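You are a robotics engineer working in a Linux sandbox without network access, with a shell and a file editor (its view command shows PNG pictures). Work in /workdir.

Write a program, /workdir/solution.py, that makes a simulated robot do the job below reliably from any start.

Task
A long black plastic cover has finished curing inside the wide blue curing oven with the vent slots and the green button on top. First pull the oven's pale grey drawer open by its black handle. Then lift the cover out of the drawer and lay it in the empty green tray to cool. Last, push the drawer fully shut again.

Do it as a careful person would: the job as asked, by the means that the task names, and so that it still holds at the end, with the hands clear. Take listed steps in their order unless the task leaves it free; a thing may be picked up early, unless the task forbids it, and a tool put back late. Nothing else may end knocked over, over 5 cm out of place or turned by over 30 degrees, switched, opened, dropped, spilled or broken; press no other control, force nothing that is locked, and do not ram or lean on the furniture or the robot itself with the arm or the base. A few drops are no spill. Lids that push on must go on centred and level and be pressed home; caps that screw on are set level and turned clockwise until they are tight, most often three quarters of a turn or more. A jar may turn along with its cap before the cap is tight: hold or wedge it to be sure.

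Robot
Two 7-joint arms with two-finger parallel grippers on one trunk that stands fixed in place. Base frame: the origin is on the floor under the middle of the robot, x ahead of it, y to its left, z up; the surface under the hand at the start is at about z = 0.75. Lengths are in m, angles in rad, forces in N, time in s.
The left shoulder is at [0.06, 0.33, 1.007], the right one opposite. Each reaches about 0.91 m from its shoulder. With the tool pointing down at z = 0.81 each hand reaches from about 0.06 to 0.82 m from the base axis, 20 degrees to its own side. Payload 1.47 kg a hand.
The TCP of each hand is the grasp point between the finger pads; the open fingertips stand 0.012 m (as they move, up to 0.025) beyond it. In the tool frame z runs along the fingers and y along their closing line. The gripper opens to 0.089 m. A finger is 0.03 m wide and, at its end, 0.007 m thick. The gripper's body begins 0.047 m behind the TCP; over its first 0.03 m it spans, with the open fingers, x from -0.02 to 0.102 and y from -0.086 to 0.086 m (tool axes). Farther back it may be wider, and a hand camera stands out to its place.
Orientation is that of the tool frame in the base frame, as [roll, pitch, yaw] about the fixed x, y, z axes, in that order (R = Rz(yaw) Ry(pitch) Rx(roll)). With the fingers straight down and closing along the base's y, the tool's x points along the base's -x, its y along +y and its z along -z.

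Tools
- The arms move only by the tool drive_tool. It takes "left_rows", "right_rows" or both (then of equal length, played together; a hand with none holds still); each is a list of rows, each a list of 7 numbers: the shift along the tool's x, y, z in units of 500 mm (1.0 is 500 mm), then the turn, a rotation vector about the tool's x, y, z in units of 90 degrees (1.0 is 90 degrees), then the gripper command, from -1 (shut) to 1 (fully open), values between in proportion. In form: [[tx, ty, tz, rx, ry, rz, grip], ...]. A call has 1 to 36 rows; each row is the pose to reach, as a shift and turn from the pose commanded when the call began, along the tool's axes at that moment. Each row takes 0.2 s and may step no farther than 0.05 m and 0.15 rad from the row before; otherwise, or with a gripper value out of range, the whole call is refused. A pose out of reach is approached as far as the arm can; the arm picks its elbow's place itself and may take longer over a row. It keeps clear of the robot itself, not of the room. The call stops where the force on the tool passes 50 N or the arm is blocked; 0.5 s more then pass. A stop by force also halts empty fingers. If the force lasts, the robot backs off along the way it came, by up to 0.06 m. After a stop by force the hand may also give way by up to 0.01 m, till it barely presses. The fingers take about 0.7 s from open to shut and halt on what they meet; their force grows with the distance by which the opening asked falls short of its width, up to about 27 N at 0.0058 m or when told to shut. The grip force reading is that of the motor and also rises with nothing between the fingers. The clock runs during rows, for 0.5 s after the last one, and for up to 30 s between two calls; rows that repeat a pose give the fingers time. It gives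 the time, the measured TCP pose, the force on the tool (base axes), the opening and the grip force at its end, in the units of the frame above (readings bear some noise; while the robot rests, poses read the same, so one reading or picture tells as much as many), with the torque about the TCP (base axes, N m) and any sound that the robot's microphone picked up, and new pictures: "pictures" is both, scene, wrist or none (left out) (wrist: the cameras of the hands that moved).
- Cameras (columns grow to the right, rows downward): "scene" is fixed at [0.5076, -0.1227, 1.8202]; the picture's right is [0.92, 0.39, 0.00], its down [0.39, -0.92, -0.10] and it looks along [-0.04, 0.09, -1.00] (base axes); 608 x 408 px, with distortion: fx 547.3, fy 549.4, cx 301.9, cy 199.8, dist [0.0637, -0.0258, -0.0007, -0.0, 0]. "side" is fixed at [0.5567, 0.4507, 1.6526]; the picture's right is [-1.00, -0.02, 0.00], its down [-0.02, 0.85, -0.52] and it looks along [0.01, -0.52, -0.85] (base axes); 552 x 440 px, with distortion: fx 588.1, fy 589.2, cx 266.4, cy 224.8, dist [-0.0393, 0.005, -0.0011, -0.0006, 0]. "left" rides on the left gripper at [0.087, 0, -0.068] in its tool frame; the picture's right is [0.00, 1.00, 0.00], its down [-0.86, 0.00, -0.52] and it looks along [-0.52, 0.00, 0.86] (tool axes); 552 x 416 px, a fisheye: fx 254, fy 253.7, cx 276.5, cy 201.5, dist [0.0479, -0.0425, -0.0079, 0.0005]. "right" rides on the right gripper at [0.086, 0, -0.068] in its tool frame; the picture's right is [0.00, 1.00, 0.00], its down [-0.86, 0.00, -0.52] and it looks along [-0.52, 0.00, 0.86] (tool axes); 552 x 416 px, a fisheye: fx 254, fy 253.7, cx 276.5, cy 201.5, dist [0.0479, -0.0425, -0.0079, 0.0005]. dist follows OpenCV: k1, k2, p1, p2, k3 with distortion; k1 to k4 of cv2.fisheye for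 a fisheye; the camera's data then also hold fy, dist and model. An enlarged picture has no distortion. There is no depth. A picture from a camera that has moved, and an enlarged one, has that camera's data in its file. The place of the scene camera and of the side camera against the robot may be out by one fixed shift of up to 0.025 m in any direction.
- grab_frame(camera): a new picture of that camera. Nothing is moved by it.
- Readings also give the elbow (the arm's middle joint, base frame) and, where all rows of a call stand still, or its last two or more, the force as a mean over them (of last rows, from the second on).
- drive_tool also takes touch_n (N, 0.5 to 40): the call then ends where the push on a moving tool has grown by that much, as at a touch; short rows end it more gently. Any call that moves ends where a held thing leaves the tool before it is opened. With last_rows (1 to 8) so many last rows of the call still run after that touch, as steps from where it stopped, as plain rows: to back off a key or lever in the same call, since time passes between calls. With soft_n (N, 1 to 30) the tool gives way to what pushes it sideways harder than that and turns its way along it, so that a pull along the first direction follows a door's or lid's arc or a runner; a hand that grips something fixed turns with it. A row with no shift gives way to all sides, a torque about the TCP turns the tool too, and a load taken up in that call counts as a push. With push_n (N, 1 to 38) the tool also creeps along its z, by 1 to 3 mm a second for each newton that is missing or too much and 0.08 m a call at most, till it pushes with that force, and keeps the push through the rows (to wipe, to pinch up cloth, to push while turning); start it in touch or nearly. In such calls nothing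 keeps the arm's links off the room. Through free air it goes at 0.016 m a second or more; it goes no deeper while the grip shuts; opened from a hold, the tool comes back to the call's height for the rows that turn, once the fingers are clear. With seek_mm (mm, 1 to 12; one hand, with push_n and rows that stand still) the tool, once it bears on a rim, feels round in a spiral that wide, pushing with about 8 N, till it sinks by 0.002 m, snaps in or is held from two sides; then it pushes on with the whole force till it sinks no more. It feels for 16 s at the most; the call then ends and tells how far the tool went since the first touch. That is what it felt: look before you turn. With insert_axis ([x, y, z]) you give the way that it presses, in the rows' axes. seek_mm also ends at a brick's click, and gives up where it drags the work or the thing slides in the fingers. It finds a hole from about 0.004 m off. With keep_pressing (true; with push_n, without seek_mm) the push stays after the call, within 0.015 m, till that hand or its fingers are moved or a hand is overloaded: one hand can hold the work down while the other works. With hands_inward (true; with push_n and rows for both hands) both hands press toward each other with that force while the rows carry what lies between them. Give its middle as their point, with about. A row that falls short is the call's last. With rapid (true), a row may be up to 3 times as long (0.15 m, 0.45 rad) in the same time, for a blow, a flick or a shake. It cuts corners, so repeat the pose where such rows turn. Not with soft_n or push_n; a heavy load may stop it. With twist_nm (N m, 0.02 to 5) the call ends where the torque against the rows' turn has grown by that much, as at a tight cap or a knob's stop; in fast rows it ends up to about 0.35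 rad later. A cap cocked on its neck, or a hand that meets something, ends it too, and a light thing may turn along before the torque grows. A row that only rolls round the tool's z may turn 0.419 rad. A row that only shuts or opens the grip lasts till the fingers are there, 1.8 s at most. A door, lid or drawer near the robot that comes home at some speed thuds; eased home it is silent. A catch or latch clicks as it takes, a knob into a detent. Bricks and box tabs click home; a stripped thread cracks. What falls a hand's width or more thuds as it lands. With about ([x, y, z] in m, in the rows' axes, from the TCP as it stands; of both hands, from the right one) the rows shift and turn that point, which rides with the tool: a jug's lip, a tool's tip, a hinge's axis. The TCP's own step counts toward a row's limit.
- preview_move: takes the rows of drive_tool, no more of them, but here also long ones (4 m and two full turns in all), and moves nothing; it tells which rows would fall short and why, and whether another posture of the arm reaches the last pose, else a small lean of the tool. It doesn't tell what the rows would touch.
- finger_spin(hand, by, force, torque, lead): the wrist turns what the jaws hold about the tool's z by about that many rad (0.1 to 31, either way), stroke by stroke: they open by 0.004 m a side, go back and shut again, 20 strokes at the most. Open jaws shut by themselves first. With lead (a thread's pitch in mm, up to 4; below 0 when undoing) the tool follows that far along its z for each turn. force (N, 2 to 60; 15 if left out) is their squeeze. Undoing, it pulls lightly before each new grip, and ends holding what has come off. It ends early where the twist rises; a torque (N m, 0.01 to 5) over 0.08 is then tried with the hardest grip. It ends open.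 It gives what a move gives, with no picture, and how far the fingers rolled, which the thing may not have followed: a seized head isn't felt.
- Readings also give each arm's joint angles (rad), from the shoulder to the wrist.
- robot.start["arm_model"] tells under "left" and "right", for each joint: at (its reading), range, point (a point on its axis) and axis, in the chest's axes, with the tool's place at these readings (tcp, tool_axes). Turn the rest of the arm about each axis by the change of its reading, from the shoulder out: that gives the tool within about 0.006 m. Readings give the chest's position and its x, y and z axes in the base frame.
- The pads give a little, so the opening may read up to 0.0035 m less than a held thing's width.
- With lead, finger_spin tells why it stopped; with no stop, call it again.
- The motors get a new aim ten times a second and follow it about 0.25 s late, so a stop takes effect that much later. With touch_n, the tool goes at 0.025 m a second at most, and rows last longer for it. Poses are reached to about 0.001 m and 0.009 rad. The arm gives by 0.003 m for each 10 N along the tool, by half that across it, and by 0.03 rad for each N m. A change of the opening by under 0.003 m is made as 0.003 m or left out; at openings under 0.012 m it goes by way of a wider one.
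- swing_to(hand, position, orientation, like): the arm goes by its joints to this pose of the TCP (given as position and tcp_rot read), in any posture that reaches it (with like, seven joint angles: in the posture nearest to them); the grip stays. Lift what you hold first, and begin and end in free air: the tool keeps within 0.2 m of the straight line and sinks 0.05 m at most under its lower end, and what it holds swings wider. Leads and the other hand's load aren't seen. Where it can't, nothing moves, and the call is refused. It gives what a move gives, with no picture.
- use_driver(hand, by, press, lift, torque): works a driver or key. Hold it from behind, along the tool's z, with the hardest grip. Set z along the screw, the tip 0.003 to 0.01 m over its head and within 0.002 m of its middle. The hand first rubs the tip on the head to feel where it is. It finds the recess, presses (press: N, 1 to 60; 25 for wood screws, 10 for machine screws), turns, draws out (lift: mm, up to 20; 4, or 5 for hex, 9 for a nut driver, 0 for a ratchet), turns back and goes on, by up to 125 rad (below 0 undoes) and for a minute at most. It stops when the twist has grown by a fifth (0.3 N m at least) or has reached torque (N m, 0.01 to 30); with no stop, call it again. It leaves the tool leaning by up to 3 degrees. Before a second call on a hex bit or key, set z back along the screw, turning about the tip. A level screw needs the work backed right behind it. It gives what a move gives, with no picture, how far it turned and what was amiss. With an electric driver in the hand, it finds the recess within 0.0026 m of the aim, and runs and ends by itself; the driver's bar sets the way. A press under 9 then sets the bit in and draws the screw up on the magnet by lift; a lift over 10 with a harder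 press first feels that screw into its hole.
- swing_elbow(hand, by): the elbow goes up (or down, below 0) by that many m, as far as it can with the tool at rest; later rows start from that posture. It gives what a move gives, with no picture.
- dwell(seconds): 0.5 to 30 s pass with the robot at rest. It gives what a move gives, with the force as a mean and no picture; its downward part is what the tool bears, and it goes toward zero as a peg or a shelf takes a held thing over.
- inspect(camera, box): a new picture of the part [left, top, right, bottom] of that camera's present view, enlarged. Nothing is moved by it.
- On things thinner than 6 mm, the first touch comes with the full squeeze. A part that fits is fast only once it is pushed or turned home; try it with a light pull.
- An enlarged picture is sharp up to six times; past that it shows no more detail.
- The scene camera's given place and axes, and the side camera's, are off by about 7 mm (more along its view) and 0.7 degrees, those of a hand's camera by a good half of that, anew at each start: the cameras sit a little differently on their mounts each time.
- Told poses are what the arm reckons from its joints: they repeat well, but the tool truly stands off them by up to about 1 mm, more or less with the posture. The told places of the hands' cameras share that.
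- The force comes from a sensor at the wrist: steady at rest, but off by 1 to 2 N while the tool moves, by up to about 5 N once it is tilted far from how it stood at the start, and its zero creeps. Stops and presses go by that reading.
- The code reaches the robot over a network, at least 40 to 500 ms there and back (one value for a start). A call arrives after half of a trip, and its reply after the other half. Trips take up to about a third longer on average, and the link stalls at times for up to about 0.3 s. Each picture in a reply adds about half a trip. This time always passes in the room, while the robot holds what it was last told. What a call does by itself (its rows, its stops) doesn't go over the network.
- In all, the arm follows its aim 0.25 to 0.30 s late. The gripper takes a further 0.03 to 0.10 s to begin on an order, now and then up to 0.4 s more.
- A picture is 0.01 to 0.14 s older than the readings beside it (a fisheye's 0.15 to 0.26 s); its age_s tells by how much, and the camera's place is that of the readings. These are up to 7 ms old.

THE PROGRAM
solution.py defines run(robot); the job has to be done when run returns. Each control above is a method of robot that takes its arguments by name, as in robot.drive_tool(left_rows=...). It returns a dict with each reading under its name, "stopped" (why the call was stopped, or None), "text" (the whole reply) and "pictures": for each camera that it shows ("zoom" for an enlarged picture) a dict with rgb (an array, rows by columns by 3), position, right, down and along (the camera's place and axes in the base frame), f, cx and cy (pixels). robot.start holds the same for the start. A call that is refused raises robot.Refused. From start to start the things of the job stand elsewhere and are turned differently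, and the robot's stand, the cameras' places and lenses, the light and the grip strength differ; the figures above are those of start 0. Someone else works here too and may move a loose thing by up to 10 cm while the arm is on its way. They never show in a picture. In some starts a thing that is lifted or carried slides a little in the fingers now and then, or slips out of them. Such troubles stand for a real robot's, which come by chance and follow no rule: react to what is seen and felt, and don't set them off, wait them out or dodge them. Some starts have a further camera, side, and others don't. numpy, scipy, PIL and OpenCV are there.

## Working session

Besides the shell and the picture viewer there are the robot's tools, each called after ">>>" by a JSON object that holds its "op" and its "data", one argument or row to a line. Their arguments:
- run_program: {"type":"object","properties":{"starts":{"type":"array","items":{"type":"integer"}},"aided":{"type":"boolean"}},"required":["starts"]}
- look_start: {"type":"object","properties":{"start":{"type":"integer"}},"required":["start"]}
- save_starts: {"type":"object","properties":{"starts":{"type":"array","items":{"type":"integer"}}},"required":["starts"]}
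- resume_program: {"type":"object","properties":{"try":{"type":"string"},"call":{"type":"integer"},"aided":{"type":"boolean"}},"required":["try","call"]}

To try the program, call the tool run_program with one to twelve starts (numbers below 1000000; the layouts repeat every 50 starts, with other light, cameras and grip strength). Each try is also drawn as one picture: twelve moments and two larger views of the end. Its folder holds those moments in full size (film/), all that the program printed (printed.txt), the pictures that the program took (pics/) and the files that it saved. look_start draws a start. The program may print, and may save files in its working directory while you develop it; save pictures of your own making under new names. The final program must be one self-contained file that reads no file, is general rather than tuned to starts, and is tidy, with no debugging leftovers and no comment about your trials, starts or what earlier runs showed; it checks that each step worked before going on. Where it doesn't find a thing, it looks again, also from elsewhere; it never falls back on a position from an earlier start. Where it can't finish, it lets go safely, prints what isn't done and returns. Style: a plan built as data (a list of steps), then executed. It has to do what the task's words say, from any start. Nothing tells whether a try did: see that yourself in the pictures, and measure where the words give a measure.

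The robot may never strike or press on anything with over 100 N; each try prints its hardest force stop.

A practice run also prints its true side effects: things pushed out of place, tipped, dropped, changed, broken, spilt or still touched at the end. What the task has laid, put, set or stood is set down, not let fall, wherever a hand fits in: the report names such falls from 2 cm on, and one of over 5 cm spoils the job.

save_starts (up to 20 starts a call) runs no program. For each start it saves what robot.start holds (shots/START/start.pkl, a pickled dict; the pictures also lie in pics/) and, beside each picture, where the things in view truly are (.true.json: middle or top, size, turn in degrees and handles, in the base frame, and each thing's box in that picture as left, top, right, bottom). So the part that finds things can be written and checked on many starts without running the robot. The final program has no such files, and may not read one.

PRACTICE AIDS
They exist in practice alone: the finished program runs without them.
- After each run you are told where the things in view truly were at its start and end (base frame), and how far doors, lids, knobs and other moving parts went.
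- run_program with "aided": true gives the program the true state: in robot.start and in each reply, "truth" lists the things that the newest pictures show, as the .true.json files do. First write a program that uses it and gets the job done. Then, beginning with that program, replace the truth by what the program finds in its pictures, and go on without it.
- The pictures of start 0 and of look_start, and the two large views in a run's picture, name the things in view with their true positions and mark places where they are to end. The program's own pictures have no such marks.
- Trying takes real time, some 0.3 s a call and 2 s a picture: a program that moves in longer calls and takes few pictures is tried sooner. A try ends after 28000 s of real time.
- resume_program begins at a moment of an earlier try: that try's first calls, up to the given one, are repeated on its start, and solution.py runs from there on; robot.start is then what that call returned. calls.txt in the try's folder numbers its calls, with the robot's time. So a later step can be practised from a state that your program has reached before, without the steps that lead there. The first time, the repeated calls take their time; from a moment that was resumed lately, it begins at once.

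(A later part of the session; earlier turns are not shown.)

>>> {"op": "run_program", "data": {
  "starts": [7014,7015,7016,7017,7018,7019,7020,7024,7025,7028,7030,7033]
}}

```text
start 7014: the program ran to its end; ended at 284 s after 131 calls; force stops 0; side effects: none; picture: runs/039_start7014/film.png
truly, at the start (base frame, m): curing box drawer middle [0.888, -0.02, 0.784], slid to 0.0 (shut 0.0, open 0.17); green pass tray top [0.401, 0.15, 0.754], turned 0.0 degrees; driver board middle [0.433, -0.14, 0.762], turned -88.0 degrees; green pass tray middle [0.401, 0.15, 0.765], turned 0.0 degrees; lamp head middle [0.611, -0.1, 0.778], turned -82.0 degrees; lamp head middle [0.621, -0.175, 0.778], turned -100.0 degrees; sponge middle [0.586, 0.005, 0.765]; board brush middle [0.591, 0.13, 0.767], turned -90.0 degrees; alcohol pad middle [0.657, 0.1, 0.757], turned -90.0 degrees; white-dot hub bearing middle [0.69, 0.315, 0.775], slid to 0.0 (shut 0.0, open 0.007); white-dot spindle hub middle [0.69, 0.315, 0.761], turned -90.0 degrees; white spacer middle [0.728, 0.262, 0.768], turned -90.0 degrees; yellow-dot hub bearing middle [0.695, 0.375, 0.775], slid to 0.0 (shut 0.0, open 0.007); yellow-dot spindle hub middle [0.695, 0.375, 0.761], turned -90.0 degrees; white spacer middle [0.749, 0.299, 0.768], turned -90.0 degrees; white spacer middle [0.737, 0.341, 0.768], turned -90.0 degrees
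truly, at the end (base frame, m): curing box drawer middle [0.888, -0.02, 0.784], slid to -0.0 (shut 0.0, open 0.17); black yoke cover middle [0.4, 0.149, 0.765], turned 90.0 degrees; green pass tray top [0.401, 0.15, 0.754], turned 0.0 degrees; driver board middle [0.433, -0.14, 0.762], turned -88.0 degrees; lamp head middle [0.621, -0.175, 0.778], turned -100.0 degrees; lamp head middle [0.611, -0.1, 0.778], turned -82.0 degrees; lamp head middle [0.575, 0.545, 0.778], turned -84.0 degrees; lamp head middle [0.57, 0.615, 0.778], turned -84.0 degrees; motor lead middle [0.385, -0.588, 0.764]; lamp head middle [0.665, 0.535, 0.778], turned -87.0 degrees; red-dot hub bearing middle [0.69, 0.435, 0.775], slid to 0.0 (shut 0.0, open 0.007); sponge middle [0.586, 0.005, 0.765]; white connector middle [0.295, -0.586, 0.753], turned 178.0 degrees; yellow-dot hub bearing middle [0.695, 0.375, 0.775], slid to 0.0 (shut 0.0, open 0.007); lamp head middle [0.66, 0.61, 0.778], turned -101.0 degrees; red-dot spindle hub middle [0.69, 0.435, 0.761], turned -90.0 degrees
truly, parts that move: curing box drawer slides from 0 (shut) to 170 (open) mm: 0 at the start, 0 to 156.8 on the way, -0 at the end; white-dot hub bearing slides from 0 (shut) to 7 (open) mm: 0 at the start, 0 to 0 on the way, 0 at the end; yellow-dot hub bearing slides from 0 (shut) to 7 (open) mm: 0 at the start, 0 to 0 on the way, 0 at the end; red-dot hub bearing slides from 0 (shut) to 7 (open) mm: 0 at the start, 0 to 0 on the way, 0 at the end; curing box start button slides from 0 (shut) to 4 (open) mm: -0 at the start, -0 to -0 on the way, -0 at the end; press ram slides from 0 (shut) to 50 (open) mm: 0 at the start, 0 to 0 on the way, 0 at the end; press lever turns from 0 (shut) to 110 (open) degrees: -0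 at the start, -0 to -0 on the way, -0 at the end; motor pinion turns from 0 (shut) to 360 (open) degrees: -0 at the start, -0 to -0 on the way, -0 at the end

start 7015: the program ran to its end; ended at 140 s after 64 calls; force stops 0; side effects: none; picture: runs/039_start7015/film.png
truly, at the start (base frame, m): curing box drawer middle [0.838, -0.12, 0.784], slid to 0.0 (shut 0.0, open 0.17); black yoke cover middle [0.898, -0.116, 0.78], turned -87.0 degrees; green pass tray top [0.32, 0.015, 0.754], turned 0.0 degrees; lamp head middle [0.54, -0.31, 0.778], turned -100.0 degrees; lamp head middle [0.53, -0.235, 0.778], turned -82.0 degrees; board brush middle [0.51, -0.005, 0.767], turned -90.0 degrees; driver board middle [0.352, -0.275, 0.762], turned -88.0 degrees; green pass tray middle [0.32, 0.015, 0.765], turned 0.0 degrees; sponge middle [0.505, -0.13, 0.765]; white-dot hub bearing middle [0.64, 0.215, 0.775], slid to 0.0 (shut 0.0, open 0.007); alcohol pad middle [0.576, -0.035, 0.757], turned -90.0 degrees; white-dot spindle hub middle [0.64, 0.215, 0.761], turned -90.0 degrees; white spacer middle [0.678, 0.162, 0.768], turned -90.0 degrees; yellow-dot hub bearing middle [0.645, 0.275, 0.775], slid to 0.0 (shut 0.0, open 0.007); yellow-dot spindle hub middle [0.645, 0.275, 0.761], turned -90.0 degrees; white spacer middle [0.699, 0.199, 0.768], turned -90.0 degrees
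truly, at the end (base frame, m): curing box drawer middle [0.838, -0.12, 0.784], slid to -0.0 (shut 0.0, open 0.17); black yoke cover middle [0.317, 0.014, 0.765], turned -90.0 degrees; green pass tray top [0.32, 0.015, 0.754], turned 0.0 degrees; lamp head middle [0.54, -0.31, 0.778], turned -100.0 degrees; lamp head middle [0.53, -0.235, 0.778], turned -82.0 degrees; driver board middle [0.352, -0.275, 0.762], turned -88.0 degrees; sponge middle [0.505, -0.13, 0.765]; lamp head middle [0.525, 0.445, 0.778], turned -84.0 degrees; board brush middle [0.51, -0.005, 0.767], turned -90.0 degrees; alcohol pad middle [0.576, -0.035, 0.757], turned -90.0 degrees; lamp head middle [0.52, 0.515, 0.778], turned -84.0 degrees; curing box start button middle [0.84, -0.24, 0.88], slid to -0.0 (shut 0.0, open 0.004); green pass tray middle [0.32, 0.015, 0.765], turned 0.0 degrees; lamp head middle [0.615, 0.435, 0.778], turned -87.0 degrees; red-dot hub bearing middle [0.64, 0.335, 0.775], slid to 0.0 (shut 0.0, open 0.007); yellow-dot hub bearing middle [0.645, 0.275, 0.775], slid to 0.0 (shut 0.0, open 0.007)
truly, parts that move: curing box drawer slides from 0 (shut) to 170 (open) mm: 0 at the start, 0 to 170 on the way, -0 at the end; white-dot hub bearing slides from 0 (shut) to 7 (open) mm: 0 at the start, 0 to 0 on the way, 0 at the end; yellow-dot hub bearing slides from 0 (shut) to 7 (open) mm: 0 at the start, 0 to 0 on the way, 0 at the end; curing box start button slides from 0 (shut) to 4 (open) mm: -0 at the start, -0 to -0 on the way, -0 at the end; motor pinion turns from 0 (shut) to 360 (open) degrees: -0 at the start, -0 to -0 on the way, -0 at the end; red-dot hub bearing slides from 0 (shut) to 7 (open) mm: 0 at the start, 0 to 0 on the way, 0 at the end; press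 ram slides from 0 (shut) to 50 (open) mm: 0 at the start, 0 to 0 on the way, 0 at the end; press lever turns from 0 (shut) to 110 (open) degrees: -0 at the start, -0 to -0 on the way, -0 at the end

start 7016: the program ran to its end; ended at 147 s after 66 calls; force stops 0; side effects: none; picture: runs/039_start7016/film.png
truly, at the start (base frame, m): curing box drawer middle [0.888, -0.12, 0.784], slid to 0.0 (shut 0.0, open 0.17); black yoke cover middle [0.952, -0.136, 0.78], turned 86.0 degrees; green pass tray top [0.37, 0.01, 0.754], turned 0.0 degrees; green pass tray middle [0.37, 0.01, 0.765], turned 0.0 degrees; board brush middle [0.56, -0.01, 0.767], turned -90.0 degrees; driver board middle [0.402, -0.28, 0.762], turned -88.0 degrees; white-dot hub bearing middle [0.69, 0.215, 0.775], slid to 0.0 (shut 0.0, open 0.007); lamp head middle [0.58, -0.24, 0.778], turned -82.0 degrees; alcohol pad middle [0.626, -0.04, 0.757], turned -90.0 degrees; white-dot spindle hub middle [0.69, 0.215, 0.761], turned -90.0 degrees; lamp head middle [0.59, -0.315, 0.778], turned -100.0 degrees; sponge middle [0.555, -0.135, 0.765]; yellow-dot hub bearing middle [0.695, 0.275, 0.775], slid to 0.0 (shut 0.0, open 0.007); white spacer middle [0.728, 0.162, 0.768], turned -90.0 degrees; yellow-dot spindle hub middle [0.695, 0.275, 0.761], turned -90.0 degrees; white spacer middle [0.749, 0.199, 0.768], turned -90.0 degrees
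truly, at the end (base frame, m): curing box drawer middle [0.888, -0.12, 0.784], slid to -0.0 (shut 0.0, open 0.17); black yoke cover middle [0.368, 0.013, 0.765], turned 91.0 degrees; green pass tray top [0.37, 0.01, 0.754], turned 0.0 degrees; driver board middle [0.402, -0.28, 0.762], turned -88.0 degrees; lamp head middle [0.59, -0.315, 0.778], turned -100.0 degrees; lamp head middle [0.58, -0.24, 0.778], turned -82.0 degrees; sponge middle [0.555, -0.135, 0.765]; lamp head middle [0.575, 0.445, 0.778], turned -84.0 degrees; board brush middle [0.56, -0.01, 0.767], turned -90.0 degrees; lamp head middle [0.57, 0.515, 0.778], turned -84.0 degrees; alcohol pad middle [0.626, -0.04, 0.757], turned -90.0 degrees; green pass tray middle [0.37, 0.01, 0.765], turned 0.0 degrees; lamp head middle [0.665, 0.435, 0.778], turned -87.0 degrees; red-dot hub bearing middle [0.69, 0.335, 0.775], slid to 0.0 (shut 0.0, open 0.007); yellow-dot hub bearing middle [0.695, 0.275, 0.775], slid to 0.0 (shut 0.0, open 0.007)
truly, parts that move: curing box drawer slides from 0 (shut) to 170 (open) mm: 0 at the start, 0 to 170 on the way, -0 at the end; white-dot hub bearing slides from 0 (shut) to 7 (open) mm: 0 at the start, 0 to 0 on the way, 0 at the end; yellow-dot hub bearing slides from 0 (shut) to 7 (open) mm: 0 at the start, 0 to 0 on the way, 0 at the end; motor pinion turns from 0 (shut) to 360 (open) degrees: -0 at the start, -0 to -0 on the way, -0 at the end; curing box start button slides from 0 (shut) to 4 (open) mm: -0 at the start, -0 to -0 on the way, -0 at the end; press ram slides from 0 (shut) to 50 (open) mm: 0 at the start, 0 to 0 on the way, 0 at the end; red-dot hub bearing slides from 0 (shut) to 7 (open) mm: 0 at the start, 0 to 0 on the way, 0 at the end; press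 lever turns from 0 (shut) to 110 (open) degrees: -0 at the start, -0 to -0 on the way, -0 at the end

start 7017: the program ran to its end; ended at 308 s after 192 calls; force stops 0; side effects: none; picture: runs/039_start7017/film.png
truly, at the start (base frame, m): curing box drawer middle [0.888, -0.07, 0.784], slid to 0.0 (shut 0.0, open 0.17); black yoke cover middle [0.963, -0.013, 0.78], turned 88.0 degrees; green pass tray top [0.421, 0.1, 0.754], turned 0.0 degrees; green pass tray middle [0.421, 0.1, 0.765], turned 0.0 degrees; driver board middle [0.453, -0.19, 0.762], turned -88.0 degrees; lamp head middle [0.631, -0.15, 0.778], turned -82.0 degrees; board brush middle [0.611, 0.08, 0.767], turned -90.0 degrees; sponge middle [0.606, -0.045, 0.765]; lamp head middle [0.641, -0.225, 0.778], turned -100.0 degrees; white-dot hub bearing middle [0.69, 0.265, 0.775], slid to 0.0 (shut 0.0, open 0.007); white-dot spindle hub middle [0.69, 0.265, 0.761], turned -90.0 degrees; alcohol pad middle [0.677, 0.05, 0.757], turned -90.0 degrees; yellow-dot hub bearing middle [0.695, 0.325, 0.775], slid to 0.0 (shut 0.0, open 0.007); white spacer middle [0.728, 0.212, 0.768], turned -90.0 degrees; yellow-dot spindle hub middle [0.695, 0.325, 0.761], turned -90.0 degrees; red-dot hub bearing middle [0.69, 0.385, 0.775], slid to 0.0 (shut 0.0, open 0.007)
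truly, at the end (base frame, m): curing box drawer middle [0.888, -0.07, 0.784], slid to -0.0 (shut 0.0, open 0.17); black yoke cover middle [0.421, 0.099, 0.765], turned 90.0 degrees; green pass tray top [0.421, 0.1, 0.754], turned 0.0 degrees; driver board middle [0.453, -0.19, 0.762], turned -88.0 degrees; lamp head middle [0.64, -0.225, 0.778], turned -99.0 degrees; lamp head middle [0.632, -0.151, 0.778], turned -82.0 degrees; lamp head middle [0.575, 0.495, 0.778], turned -84.0 degrees; lamp head middle [0.57, 0.565, 0.778], turned -84.0 degrees; lamp head middle [0.665, 0.485, 0.778], turned -87.0 degrees; sponge middle [0.606, -0.045, 0.765]; red-dot hub bearing middle [0.69, 0.385, 0.775], slid to 0.0 (shut 0.0, open 0.007); yellow-dot hub bearing middle [0.695, 0.325, 0.775], slid to 0.0 (shut 0.0, open 0.007); lamp head middle [0.66, 0.56, 0.778], turned -101.0 degrees; red-dot spindle hub middle [0.69, 0.385, 0.761], turned -90.0 degrees; yellow-dot spindle hub middle [0.695, 0.325, 0.761], turned -90.0 degrees; white-dot hub bearing middle [0.69, 0.265, 0.775], slid to 0.0 (shut 0.0, open 0.007)
truly, parts that move: curing box drawer slides from 0 (shut) to 170 (open) mm: 0 at the start, 0 to 157.2 on the way, -0 at the end; white-dot hub bearing slides from 0 (shut) to 7 (open) mm: 0 at the start, 0 to 0 on the way, 0 at the end; yellow-dot hub bearing slides from 0 (shut) to 7 (open) mm: 0 at the start, 0 to 0 on the way, 0 at the end; red-dot hub bearing slides from 0 (shut) to 7 (open) mm: 0 at the start, 0 to 0 on the way, 0 at the end; motor pinion turns from 0 (shut) to 360 (open) degrees: -0 at the start, -0 to -0 on the way, -0 at the end; curing box start button slides from 0 (shut) to 4 (open) mm: -0 at the start, -0 to -0 on the way, -0 at the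 end; press ram slides from 0 (shut) to 50 (open) mm: 0 at the start, 0 to 0 on the way, 0 at the end; press lever turns from 0 (shut) to 110 (open) degrees: -0 at the start, -0 to -0 on the way, -0 at the end

start 7018: the program ran to its end; ended at 345 s after 192 calls; force stops 0; side effects: none; picture: runs/039_start7018/film.png
truly, at the start (base frame, m): curing box drawer middle [0.888, -0.02, 0.784], slid to 0.0 (shut 0.0, open 0.17); black yoke cover middle [0.897, 0.001, 0.78], turned 93.0 degrees; green pass tray top [0.412, 0.15, 0.754], turned 0.0 degrees; driver board middle [0.444, -0.14, 0.762], turned -88.0 degrees; green pass tray middle [0.412, 0.15, 0.765], turned 0.0 degrees; lamp head middle [0.632, -0.175, 0.778], turned -100.0 degrees; lamp head middle [0.622, -0.1, 0.778], turned -82.0 degrees; board brush middle [0.602, 0.13, 0.767], turned -90.0 degrees; sponge middle [0.597, 0.005, 0.765]; white-dot hub bearing middle [0.69, 0.315, 0.775], slid to 0.0 (shut 0.0, open 0.007); alcohol pad middle [0.668, 0.1, 0.757], turned -90.0 degrees; white-dot spindle hub middle [0.69, 0.315, 0.761], turned -90.0 degrees; yellow-dot hub bearing middle [0.695, 0.375, 0.775], slid to 0.0 (shut 0.0, open 0.007); white spacer middle [0.728, 0.262, 0.768], turned -90.0 degrees; yellow-dot spindle hub middle [0.695, 0.375, 0.761], turned -90.0 degrees; red-dot hub bearing middle [0.69, 0.435, 0.775], slid to 0.0 (shut 0.0, open 0.007)
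truly, at the end (base frame, m): curing box drawer middle [0.888, -0.02, 0.784], slid to -0.0 (shut 0.0, open 0.17); black yoke cover middle [0.412, 0.15, 0.765], turned 90.0 degrees; green pass tray top [0.412, 0.15, 0.754], turned 0.0 degrees; driver board middle [0.444, -0.14, 0.762], turned -88.0 degrees; lamp head middle [0.632, -0.174, 0.778], turned -100.0 degrees; lamp head middle [0.575, 0.545, 0.778], turned -84.0 degrees; lamp head middle [0.622, -0.1, 0.778], turned -82.0 degrees; lamp head middle [0.57, 0.615, 0.778], turned -84.0 degrees; motor lead middle [0.385, -0.588, 0.764]; lamp head middle [0.665, 0.535, 0.778], turned -87.0 degrees; red-dot hub bearing middle [0.69, 0.435, 0.775], slid to 0.0 (shut 0.0, open 0.007); yellow-dot hub bearing middle [0.695, 0.375, 0.775], slid to 0.0 (shut 0.0, open 0.007); lamp head middle [0.66, 0.61, 0.778], turned -101.0 degrees; red-dot spindle hub middle [0.69, 0.435, 0.761], turned -90.0 degrees; white connector middle [0.295, -0.586, 0.753], turned 178.0 degrees; sponge middle [0.597, 0.005, 0.765]
truly, parts that move: curing box drawer slides from 0 (shut) to 170 (open) mm: 0 at the start, 0 to 168.1 on the way, -0 at the end; white-dot hub bearing slides from 0 (shut) to 7 (open) mm: 0 at the start, 0 to 0 on the way, 0 at the end; yellow-dot hub bearing slides from 0 (shut) to 7 (open) mm: 0 at the start, 0 to 0 on the way, 0 at the end; red-dot hub bearing slides from 0 (shut) to 7 (open) mm: 0 at the start, 0 to 0 on the way, 0 at the end; curing box start button slides from 0 (shut) to 4 (open) mm: -0 at the start, -0 to -0 on the way, -0 at the end; press ram slides from 0 (shut) to 50 (open) mm: 0 at the start, 0 to 0 on the way, 0 at the end; press lever turns from 0 (shut) to 110 (open) degrees: -0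 at the start, -0 to -0 on the way, -0 at the end

start 7019: the program ran to its end; ended at 149 s after 63 calls; force stops 0; side effects: none; picture: runs/039_start7019/film.png
truly, at the start (base frame, m): curing box drawer middle [0.888, -0.07, 0.784], slid to 0.0 (shut 0.0, open 0.17); black yoke cover middle [0.925, -0.07, 0.78], turned -90.0 degrees; green pass tray top [0.37, 0.061, 0.754], turned 0.0 degrees; driver board middle [0.402, -0.229, 0.762], turned -88.0 degrees; lamp head middle [0.59, -0.264, 0.778], turned -100.0 degrees; lamp head middle [0.58, -0.189, 0.778], turned -82.0 degrees; green pass tray middle [0.37, 0.061, 0.765], turned 0.0 degrees; board brush middle [0.56, 0.041, 0.767], turned -90.0 degrees; sponge middle [0.555, -0.084, 0.765]; alcohol pad middle [0.626, 0.011, 0.757], turned -90.0 degrees; white-dot hub bearing middle [0.69, 0.265, 0.775], slid to 0.0 (shut 0.0, open 0.007); white-dot spindle hub middle [0.69, 0.265, 0.761], turned -90.0 degrees; white spacer middle [0.728, 0.212, 0.768], turned -90.0 degrees; yellow-dot hub bearing middle [0.695, 0.325, 0.775], slid to 0.0 (shut 0.0, open 0.007); yellow-dot spindle hub middle [0.695, 0.325, 0.761], turned -90.0 degrees; white spacer middle [0.749, 0.249, 0.768], turned -90.0 degrees
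truly, at the end (base frame, m): curing box drawer middle [0.888, -0.07, 0.784], slid to -0.0 (shut 0.0, open 0.17); black yoke cover middle [0.369, 0.063, 0.765], turned -91.0 degrees; green pass tray top [0.37, 0.061, 0.754], turned 0.0 degrees; driver board middle [0.402, -0.229, 0.762], turned -88.0 degrees; lamp head middle [0.59, -0.264, 0.778], turned -100.0 degrees; lamp head middle [0.58, -0.189, 0.778], turned -82.0 degrees; sponge middle [0.555, -0.084, 0.765]; lamp head middle [0.575, 0.495, 0.778], turned -84.0 degrees; lamp head middle [0.57, 0.565, 0.778], turned -84.0 degrees; motor lead middle [0.385, -0.638, 0.764]; green pass tray middle [0.37, 0.061, 0.765], turned 0.0 degrees; lamp head middle [0.665, 0.485, 0.778], turned -87.0 degrees; board brush middle [0.56, 0.041, 0.767], turned -90.0 degrees; red-dot hub bearing middle [0.69, 0.385, 0.775], slid to 0.0 (shut 0.0, open 0.007); yellow-dot hub bearing middle [0.695, 0.325, 0.775], slid to 0.0 (shut 0.0, open 0.007)
truly, parts that move: curing box drawer slides from 0 (shut) to 170 (open) mm: 0 at the start, 0 to 170 on the way, -0 at the end; white-dot hub bearing slides from 0 (shut) to 7 (open) mm: 0 at the start, 0 to 0 on the way, 0 at the end; yellow-dot hub bearing slides from 0 (shut) to 7 (open) mm: 0 at the start, 0 to 0 on the way, 0 at the end; motor pinion turns from 0 (shut) to 360 (open) degrees: -0 at the start, -0 to -0 on the way, -0 at the end; curing box start button slides from 0 (shut) to 4 (open) mm: -0 at the start, -0 to -0 on the way, -0 at the end; press ram slides from 0 (shut) to 50 (open) mm: 0 at the start, 0 to 0 on the way, 0 at the end; press lever turns from 0 (shut) to 110 (open) degrees: -0 at the start, -0 to -0 on the way, -0 at the end; red-dot hub bearing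 slides from 0 (shut) to 7 (open) mm: 0 at the start, 0 to 0 on the way, 0 at the end

start 7020: the program ran to its end; ended at 146 s after 67 calls; force stops 0; side effects: none; picture: runs/039_start7020/film.png
truly, at the start (base frame, m): curing box drawer middle [0.888, -0.02, 0.784], slid to 0.0 (shut 0.0, open 0.17); black yoke cover middle [0.965, 0.035, 0.78], turned -99.0 degrees; green pass tray top [0.37, 0.116, 0.754], turned 0.0 degrees; driver board middle [0.402, -0.174, 0.762], turned -88.0 degrees; board brush middle [0.56, 0.096, 0.767], turned -90.0 degrees; lamp head middle [0.58, -0.134, 0.778], turned -82.0 degrees; green pass tray middle [0.37, 0.116, 0.765], turned 0.0 degrees; lamp head middle [0.59, -0.209, 0.778], turned -100.0 degrees; sponge middle [0.555, -0.029, 0.765]; white-dot hub bearing middle [0.69, 0.315, 0.775], slid to 0.0 (shut 0.0, open 0.007); alcohol pad middle [0.626, 0.066, 0.757], turned -90.0 degrees; white-dot spindle hub middle [0.69, 0.315, 0.761], turned -90.0 degrees; white spacer middle [0.728, 0.262, 0.768], turned -90.0 degrees; yellow-dot hub bearing middle [0.695, 0.375, 0.775], slid to 0.0 (shut 0.0, open 0.007); yellow-dot spindle hub middle [0.695, 0.375, 0.761], turned -90.0 degrees; white spacer middle [0.749, 0.299, 0.768], turned -90.0 degrees
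truly, at the end (base frame, m): curing box drawer middle [0.888, -0.02, 0.784], slid to -0.0 (shut 0.0, open 0.17); black yoke cover middle [0.369, 0.114, 0.765], turned -89.0 degrees; green pass tray top [0.37, 0.116, 0.754], turned 0.0 degrees; lamp head middle [0.59, -0.209, 0.778], turned -100.0 degrees; driver board middle [0.402, -0.174, 0.762], turned -88.0 degrees; lamp head middle [0.58, -0.134, 0.778], turned -82.0 degrees; lamp head middle [0.575, 0.545, 0.778], turned -84.0 degrees; sponge middle [0.555, -0.029, 0.765]; motor lead middle [0.385, -0.588, 0.764]; lamp head middle [0.57, 0.615, 0.778], turned -84.0 degrees; white connector middle [0.295, -0.586, 0.753], turned 178.0 degrees; green pass tray middle [0.37, 0.116, 0.765], turned 0.0 degrees; lamp head middle [0.665, 0.535, 0.778], turned -87.0 degrees; red-dot hub bearing middle [0.69, 0.435, 0.775], slid to 0.0 (shut 0.0, open 0.007); yellow-dot hub bearing middle [0.695, 0.375, 0.775], slid to 0.0 (shut 0.0, open 0.007)
truly, parts that move: curing box drawer slides from 0 (shut) to 170 (open) mm: 0 at the start, 0 to 170 on the way, -0 at the end; white-dot hub bearing slides from 0 (shut) to 7 (open) mm: 0 at the start, 0 to 0 on the way, 0 at the end; yellow-dot hub bearing slides from 0 (shut) to 7 (open) mm: 0 at the start, 0 to 0 on the way, 0 at the end; red-dot hub bearing slides from 0 (shut) to 7 (open) mm: 0 at the start, 0 to 0 on the way, 0 at the end; curing box start button slides from 0 (shut) to 4 (open) mm: -0 at the start, -0 to -0 on the way, -0 at the end; press ram slides from 0 (shut) to 50 (open) mm: 0 at the start, 0 to 0 on the way, 0 at the end; press lever turns from 0 (shut) to 110 (open) degrees: -0 at the start, -0 to -0 on the way, -0 at the end

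start 7024: the program ran to its end; ended at 250 s after 131 calls; force stops 0; side effects: none; picture: runs/039_start7024/film.png
truly, at the start (base frame, m): curing box drawer middle [0.888, -0.02, 0.784], slid to 0.0 (shut 0.0, open 0.17); green pass tray top [0.398, 0.15, 0.754], turned 0.0 degrees; board brush middle [0.588, 0.13, 0.767], turned -90.0 degrees; green pass tray middle [0.398, 0.15, 0.765], turned 0.0 degrees; driver board middle [0.43, -0.14, 0.762], turned -88.0 degrees; alcohol pad middle [0.654, 0.1, 0.757], turned -90.0 degrees; white-dot hub bearing middle [0.69, 0.315, 0.775], slid to 0.0 (shut 0.0, open 0.007); sponge middle [0.583, 0.005, 0.765]; white-dot spindle hub middle [0.69, 0.315, 0.761], turned -90.0 degrees; lamp head middle [0.618, -0.175, 0.778], turned -100.0 degrees; lamp head middle [0.608, -0.1, 0.778], turned -82.0 degrees; white spacer middle [0.728, 0.262, 0.768], turned -90.0 degrees; yellow-dot hub bearing middle [0.695, 0.375, 0.775], slid to 0.0 (shut 0.0, open 0.007); yellow-dot spindle hub middle [0.695, 0.375, 0.761], turned -90.0 degrees; white spacer middle [0.749, 0.299, 0.768], turned -90.0 degrees; white spacer middle [0.737, 0.341, 0.768], turned -90.0 degrees
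truly, at the end (base frame, m): curing box drawer middle [0.888, -0.02, 0.784], slid to -0.0 (shut 0.0, open 0.17); black yoke cover middle [0.396, 0.149, 0.765], turned 90.0 degrees; green pass tray top [0.398, 0.15, 0.754], turned 0.0 degrees; driver board middle [0.43, -0.14, 0.762], turned -88.0 degrees; lamp head middle [0.618, -0.175, 0.778], turned -100.0 degrees; lamp head middle [0.608, -0.1, 0.778], turned -82.0 degrees; lamp head middle [0.575, 0.545, 0.778], turned -84.0 degrees; lamp head middle [0.57, 0.615, 0.778], turned -84.0 degrees; motor lead middle [0.385, -0.588, 0.764]; lamp head middle [0.665, 0.535, 0.778], turned -87.0 degrees; red-dot hub bearing middle [0.69, 0.435, 0.775], slid to 0.0 (shut 0.0, open 0.007); sponge middle [0.583, 0.005, 0.765]; white connector middle [0.295, -0.586, 0.753], turned 178.0 degrees; yellow-dot hub bearing middle [0.695, 0.375, 0.775], slid to 0.0 (shut 0.0, open 0.007); red-dot spindle hub middle [0.69, 0.435, 0.761], turned -90.0 degrees; green pass tray middle [0.398, 0.15, 0.765], turned 0.0 degrees
truly, parts that move: curing box drawer slides from 0 (shut) to 170 (open) mm: 0 at the start, 0 to 158.5 on the way, -0 at the end; white-dot hub bearing slides from 0 (shut) to 7 (open) mm: 0 at the start, 0 to 0 on the way, 0 at the end; yellow-dot hub bearing slides from 0 (shut) to 7 (open) mm: 0 at the start, 0 to 0 on the way, 0 at the end; red-dot hub bearing slides from 0 (shut) to 7 (open) mm: 0 at the start, 0 to 0 on the way, 0 at the end; curing box start button slides from 0 (shut) to 4 (open) mm: -0 at the start, -0 to -0 on the way, -0 at the end; press ram slides from 0 (shut) to 50 (open) mm: 0 at the start, 0 to 0 on the way, 0 at the end; press lever turns from 0 (shut) to 110 (open) degrees: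 -0 at the start, -0 to -0 on the way, -0 at the end

start 7025: the program ran to its end; ended at 336 s after 193 calls; force stops 0; side effects: none; picture: runs/039_start7025/film.png
truly, at the start (base frame, m): curing box drawer middle [0.888, -0.07, 0.784], slid to 0.0 (shut 0.0, open 0.17); black yoke cover middle [0.925, -0.07, 0.78], turned -90.0 degrees; green pass tray top [0.435, 0.1, 0.754], turned 0.0 degrees; driver board middle [0.467, -0.19, 0.762], turned -88.0 degrees; green pass tray middle [0.435, 0.1, 0.765], turned 0.0 degrees; lamp head middle [0.645, -0.15, 0.778], turned -82.0 degrees; board brush middle [0.625, 0.08, 0.767], turned -90.0 degrees; lamp head middle [0.655, -0.225, 0.778], turned -100.0 degrees; sponge middle [0.62, -0.045, 0.765]; white-dot hub bearing middle [0.69, 0.265, 0.775], slid to 0.0 (shut 0.0, open 0.007); white-dot spindle hub middle [0.69, 0.265, 0.761], turned -90.0 degrees; yellow-dot hub bearing middle [0.695, 0.325, 0.775], slid to 0.0 (shut 0.0, open 0.007); alcohol pad middle [0.691, 0.05, 0.757], turned -90.0 degrees; white spacer middle [0.728, 0.212, 0.768], turned -90.0 degrees; yellow-dot spindle hub middle [0.695, 0.325, 0.761], turned -90.0 degrees; red-dot hub bearing middle [0.69, 0.385, 0.775], slid to 0.0 (shut 0.0, open 0.007)
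truly, at the end (base frame, m): curing box drawer middle [0.888, -0.07, 0.784], slid to -0.0 (shut 0.0, open 0.17); black yoke cover middle [0.431, 0.103, 0.765], turned -90.0 degrees; green pass tray top [0.435, 0.1, 0.754], turned 0.0 degrees; driver board middle [0.467, -0.19, 0.762], turned -88.0 degrees; lamp head middle [0.655, -0.225, 0.778], turned -98.0 degrees; lamp head middle [0.575, 0.495, 0.778], turned -84.0 degrees; lamp head middle [0.646, -0.15, 0.778], turned -82.0 degrees; lamp head middle [0.57, 0.565, 0.778], turned -84.0 degrees; lamp head middle [0.665, 0.485, 0.778], turned -87.0 degrees; red-dot hub bearing middle [0.69, 0.385, 0.775], slid to 0.0 (shut 0.0, open 0.007); sponge middle [0.62, -0.045, 0.765]; yellow-dot hub bearing middle [0.695, 0.325, 0.775], slid to 0.0 (shut 0.0, open 0.007); lamp head middle [0.66, 0.56, 0.778], turned -101.0 degrees; red-dot spindle hub middle [0.69, 0.385, 0.761], turned -90.0 degrees; yellow-dot spindle hub middle [0.695, 0.325, 0.761], turned -90.0 degrees; white-dot hub bearing middle [0.69, 0.265, 0.775], slid to 0.0 (shut 0.0, open 0.007)
truly, parts that move: curing box drawer slides from 0 (shut) to 170 (open) mm: 0 at the start, 0 to 155.7 on the way, -0 at the end; white-dot hub bearing slides from 0 (shut) to 7 (open) mm: 0 at the start, 0 to 0 on the way, 0 at the end; yellow-dot hub bearing slides from 0 (shut) to 7 (open) mm: 0 at the start, 0 to 0 on the way, 0 at the end; red-dot hub bearing slides from 0 (shut) to 7 (open) mm: 0 at the start, 0 to 0 on the way, 0 at the end; motor pinion turns from 0 (shut) to 360 (open) degrees: -0 at the start, -0 to -0 on the way, -0 at the end; curing box start button slides from 0 (shut) to 4 (open) mm: -0 at the start, -0 to -0 on the way, -0 at the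 end; press ram slides from 0 (shut) to 50 (open) mm: 0 at the start, 0 to 0 on the way, 0 at the end

start 7028: the program ran to its end; ended at 159 s after 67 calls; force stops 0; side effects: none; picture: runs/039_start7028/film.png
truly, at the start (base frame, m): curing box drawer middle [0.888, -0.02, 0.784], slid to 0.0 (shut 0.0, open 0.17); green pass tray top [0.322, 0.15, 0.754], turned 0.0 degrees; lamp head middle [0.542, -0.175, 0.778], turned -100.0 degrees; lamp head middle [0.532, -0.1, 0.778], turned -82.0 degrees; board brush middle [0.512, 0.13, 0.767], turned -90.0 degrees; green pass tray middle [0.322, 0.15, 0.765], turned 0.0 degrees; alcohol pad middle [0.578, 0.1, 0.757], turned -90.0 degrees; sponge middle [0.507, 0.005, 0.765]; driver board middle [0.354, -0.14, 0.762], turned -88.0 degrees; curing box start button middle [0.89, -0.14, 0.88], slid to -0.0 (shut 0.0, open 0.004); white-dot hub bearing middle [0.69, 0.315, 0.775], slid to 0.0 (shut 0.0, open 0.007); white-dot spindle hub middle [0.69, 0.315, 0.761], turned -90.0 degrees; white spacer middle [0.728, 0.262, 0.768], turned -90.0 degrees; yellow-dot hub bearing middle [0.695, 0.375, 0.775], slid to 0.0 (shut 0.0, open 0.007); motor lead middle [0.385, -0.588, 0.764]; yellow-dot spindle hub middle [0.695, 0.375, 0.761], turned -90.0 degrees
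truly, at the end (base frame, m): curing box drawer middle [0.888, -0.02, 0.784], slid to -0.0 (shut 0.0, open 0.17); black yoke cover middle [0.317, 0.15, 0.765], turned -90.0 degrees; green pass tray top [0.322, 0.15, 0.754], turned 0.0 degrees; lamp head middle [0.542, -0.175, 0.778], turned -100.0 degrees; lamp head middle [0.532, -0.1, 0.778], turned -82.0 degrees; driver board middle [0.354, -0.14, 0.762], turned -88.0 degrees; motor lead middle [0.385, -0.588, 0.764]; sponge middle [0.507, 0.005, 0.765]; lamp head middle [0.575, 0.545, 0.778], turned -84.0 degrees; white connector middle [0.295, -0.586, 0.753], turned 178.0 degrees; lamp head middle [0.57, 0.615, 0.778], turned -84.0 degrees; green pass tray middle [0.322, 0.15, 0.765], turned 0.0 degrees
truly, parts that move: curing box drawer slides from 0 (shut) to 170 (open) mm: 0 at the start, 0 to 170 on the way, -0 at the end; curing box start button slides from 0 (shut) to 4 (open) mm: -0 at the start, -0 to -0 on the way, -0 at the end; white-dot hub bearing slides from 0 (shut) to 7 (open) mm: 0 at the start, 0 to 0 on the way, 0 at the end; yellow-dot hub bearing slides from 0 (shut) to 7 (open) mm: 0 at the start, 0 to 0 on the way, 0 at the end; red-dot hub bearing slides from 0 (shut) to 7 (open) mm: 0 at the start, 0 to 0 on the way, 0 at the end; press ram slides from 0 (shut) to 50 (open) mm: 0 at the start, 0 to 0 on the way, 0 at the end; press lever turns from 0 (shut) to 110 (open) degrees: -0 at the start, -0 to -0 on the way, -0 at the end

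start 7030: the program ran to its end; ended at 172 s after 73 calls; force stops 0; side effects: none; picture: runs/039_start7030/film.png
truly, at the start (base frame, m): curing box drawer middle [0.888, -0.12, 0.784], slid to 0.0 (shut 0.0, open 0.17); black yoke cover middle [0.93, -0.177, 0.78], turned -96.0 degrees; green pass tray top [0.37, 0.084, 0.754], turned 0.0 degrees; lamp head middle [0.59, -0.241, 0.778], turned -100.0 degrees; lamp head middle [0.58, -0.166, 0.778], turned -82.0 degrees; driver board middle [0.402, -0.206, 0.762], turned -88.0 degrees; board brush middle [0.56, 0.064, 0.767], turned -90.0 degrees; green pass tray middle [0.37, 0.084, 0.765], turned 0.0 degrees; sponge middle [0.555, -0.061, 0.765]; alcohol pad middle [0.626, 0.034, 0.757], turned -90.0 degrees; white-dot hub bearing middle [0.69, 0.215, 0.775], slid to 0.0 (shut 0.0, open 0.007); white-dot spindle hub middle [0.69, 0.215, 0.761], turned -90.0 degrees; white spacer middle [0.728, 0.162, 0.768], turned -90.0 degrees; yellow-dot hub bearing middle [0.695, 0.275, 0.775], slid to 0.0 (shut 0.0, open 0.007); yellow-dot spindle hub middle [0.695, 0.275, 0.761], turned -90.0 degrees; white spacer middle [0.749, 0.199, 0.768], turned -90.0 degrees
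truly, at the end (base frame, m): curing box drawer middle [0.888, -0.12, 0.784], slid to -0.0 (shut 0.0, open 0.17); black yoke cover middle [0.366, 0.083, 0.765], turned -89.0 degrees; green pass tray top [0.37, 0.084, 0.754], turned 0.0 degrees; driver board middle [0.402, -0.206, 0.762], turned -88.0 degrees; lamp head middle [0.59, -0.241, 0.778], turned -100.0 degrees; lamp head middle [0.58, -0.166, 0.778], turned -82.0 degrees; sponge middle [0.555, -0.061, 0.765]; lamp head middle [0.575, 0.445, 0.778], turned -84.0 degrees; lamp head middle [0.57, 0.515, 0.778], turned -84.0 degrees; lamp head middle [0.665, 0.435, 0.778], turned -87.0 degrees; green pass tray middle [0.37, 0.084, 0.765], turned 0.0 degrees; lamp head middle [0.66, 0.51, 0.778], turned -101.0 degrees; stepper motor middle [0.578, 0.622, 0.765], turned -104.0 degrees; red-dot hub bearing middle [0.69, 0.335, 0.775], slid to 0.0 (shut 0.0, open 0.007)
truly, parts that move: curing box drawer slides from 0 (shut) to 170 (open) mm: 0 at the start, 0 to 170 on the way, -0 at the end; white-dot hub bearing slides from 0 (shut) to 7 (open) mm: 0 at the start, 0 to 0 on the way, 0 at the end; yellow-dot hub bearing slides from 0 (shut) to 7 (open) mm: 0 at the start, 0 to 0 on the way, 0 at the end; motor pinion turns from 0 (shut) to 360 (open) degrees: -0 at the start, -0 to -0 on the way, -0 at the end; curing box start button slides from 0 (shut) to 4 (open) mm: -0 at the start, -0 to -0 on the way, -0 at the end; press ram slides from 0 (shut) to 50 (open) mm: 0 at the start, 0 to 0 on the way, 0 at the end; press lever turns from 0 (shut) to 110 (open) degrees: -0 at the start, -0 to -0 on the way, -0 at the end; red-dot hub bearing slides from 0 (shut) to 7 (open) mm: 0 at the start, 0 to 0 on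 the way, 0 at the end
lay the cover in the green tray: the fingers did not get hold of the cover

start 7033: the program ran to its end; ended at 163 s after 63 calls; force stops 0; side effects: none; picture: runs/039_start7033/film.png
truly, at the start (base frame, m): curing box drawer middle [0.888, -0.02, 0.784], slid to 0.0 (shut 0.0, open 0.17); black yoke cover middle [0.925, -0.02, 0.78], turned -90.0 degrees; green pass tray top [0.37, 0.172, 0.754], turned 0.0 degrees; driver board middle [0.402, -0.118, 0.762], turned -88.0 degrees; green pass tray middle [0.37, 0.172, 0.765], turned 0.0 degrees; lamp head middle [0.59, -0.153, 0.778], turned -100.0 degrees; lamp head middle [0.58, -0.078, 0.778], turned -82.0 degrees; board brush middle [0.56, 0.152, 0.767], turned -90.0 degrees; sponge middle [0.555, 0.027, 0.765]; alcohol pad middle [0.626, 0.122, 0.757], turned -90.0 degrees; white-dot hub bearing middle [0.69, 0.315, 0.775], slid to 0.0 (shut 0.0, open 0.007); white-dot spindle hub middle [0.69, 0.315, 0.761], turned -90.0 degrees; yellow-dot hub bearing middle [0.695, 0.375, 0.775], slid to 0.0 (shut 0.0, open 0.007); white spacer middle [0.728, 0.262, 0.768], turned -90.0 degrees; yellow-dot spindle hub middle [0.695, 0.375, 0.761], turned -90.0 degrees; red-dot hub bearing middle [0.69, 0.435, 0.775], slid to 0.0 (shut 0.0, open 0.007)
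truly, at the end (base frame, m): curing box drawer middle [0.888, -0.02, 0.784], slid to -0.0 (shut 0.0, open 0.17); black yoke cover middle [0.369, 0.177, 0.765], turned -90.0 degrees; green pass tray top [0.37, 0.172, 0.754], turned 0.0 degrees; lamp head middle [0.59, -0.153, 0.778], turned -100.0 degrees; driver board middle [0.402, -0.118, 0.762], turned -88.0 degrees; lamp head middle [0.58, -0.078, 0.778], turned -82.0 degrees; lamp head middle [0.575, 0.545, 0.778], turned -84.0 degrees; lamp head middle [0.57, 0.615, 0.778], turned -84.0 degrees; motor lead middle [0.385, -0.588, 0.764]; white connector middle [0.295, -0.586, 0.753], turned 178.0 degrees; lamp head middle [0.665, 0.535, 0.778], turned -87.0 degrees; sponge middle [0.555, 0.027, 0.765]; motor pinion middle [0.568, 0.725, 0.782], turned to -0.0 degrees (shut 0.0, open 360.0); green pass tray middle [0.37, 0.172, 0.765], turned 0.0 degrees; lamp head middle [0.66, 0.61, 0.778], turned -101.0 degrees; red-dot hub bearing middle [0.69, 0.435, 0.775], slid to 0.0 (shut 0.0, open 0.007)
truly, parts that move: curing box drawer slides from 0 (shut) to 170 (open) mm: 0 at the start, 0 to 170 on the way, -0 at the end; white-dot hub bearing slides from 0 (shut) to 7 (open) mm: 0 at the start, 0 to 0 on the way, 0 at the end; yellow-dot hub bearing slides from 0 (shut) to 7 (open) mm: 0 at the start, 0 to 0 on the way, 0 at the end; red-dot hub bearing slides from 0 (shut) to 7 (open) mm: 0 at the start, 0 to 0 on the way, 0 at the end; curing box start button slides from 0 (shut) to 4 (open) mm: -0 at the start, -0 to -0 on the way, -0 at the end; press ram slides from 0 (shut) to 50 (open) mm: 0 at the start, 0 to 0 on the way, 0 at the end; press lever turns from 0 (shut) to 110 (open) degrees: -0 at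 the start, -0 to -0 on the way, -0 at the end; motor pinion turns from 0 (shut) to 360 (open) degrees: -0 at the start, -0 to -0 on the way, -0 at the end
```

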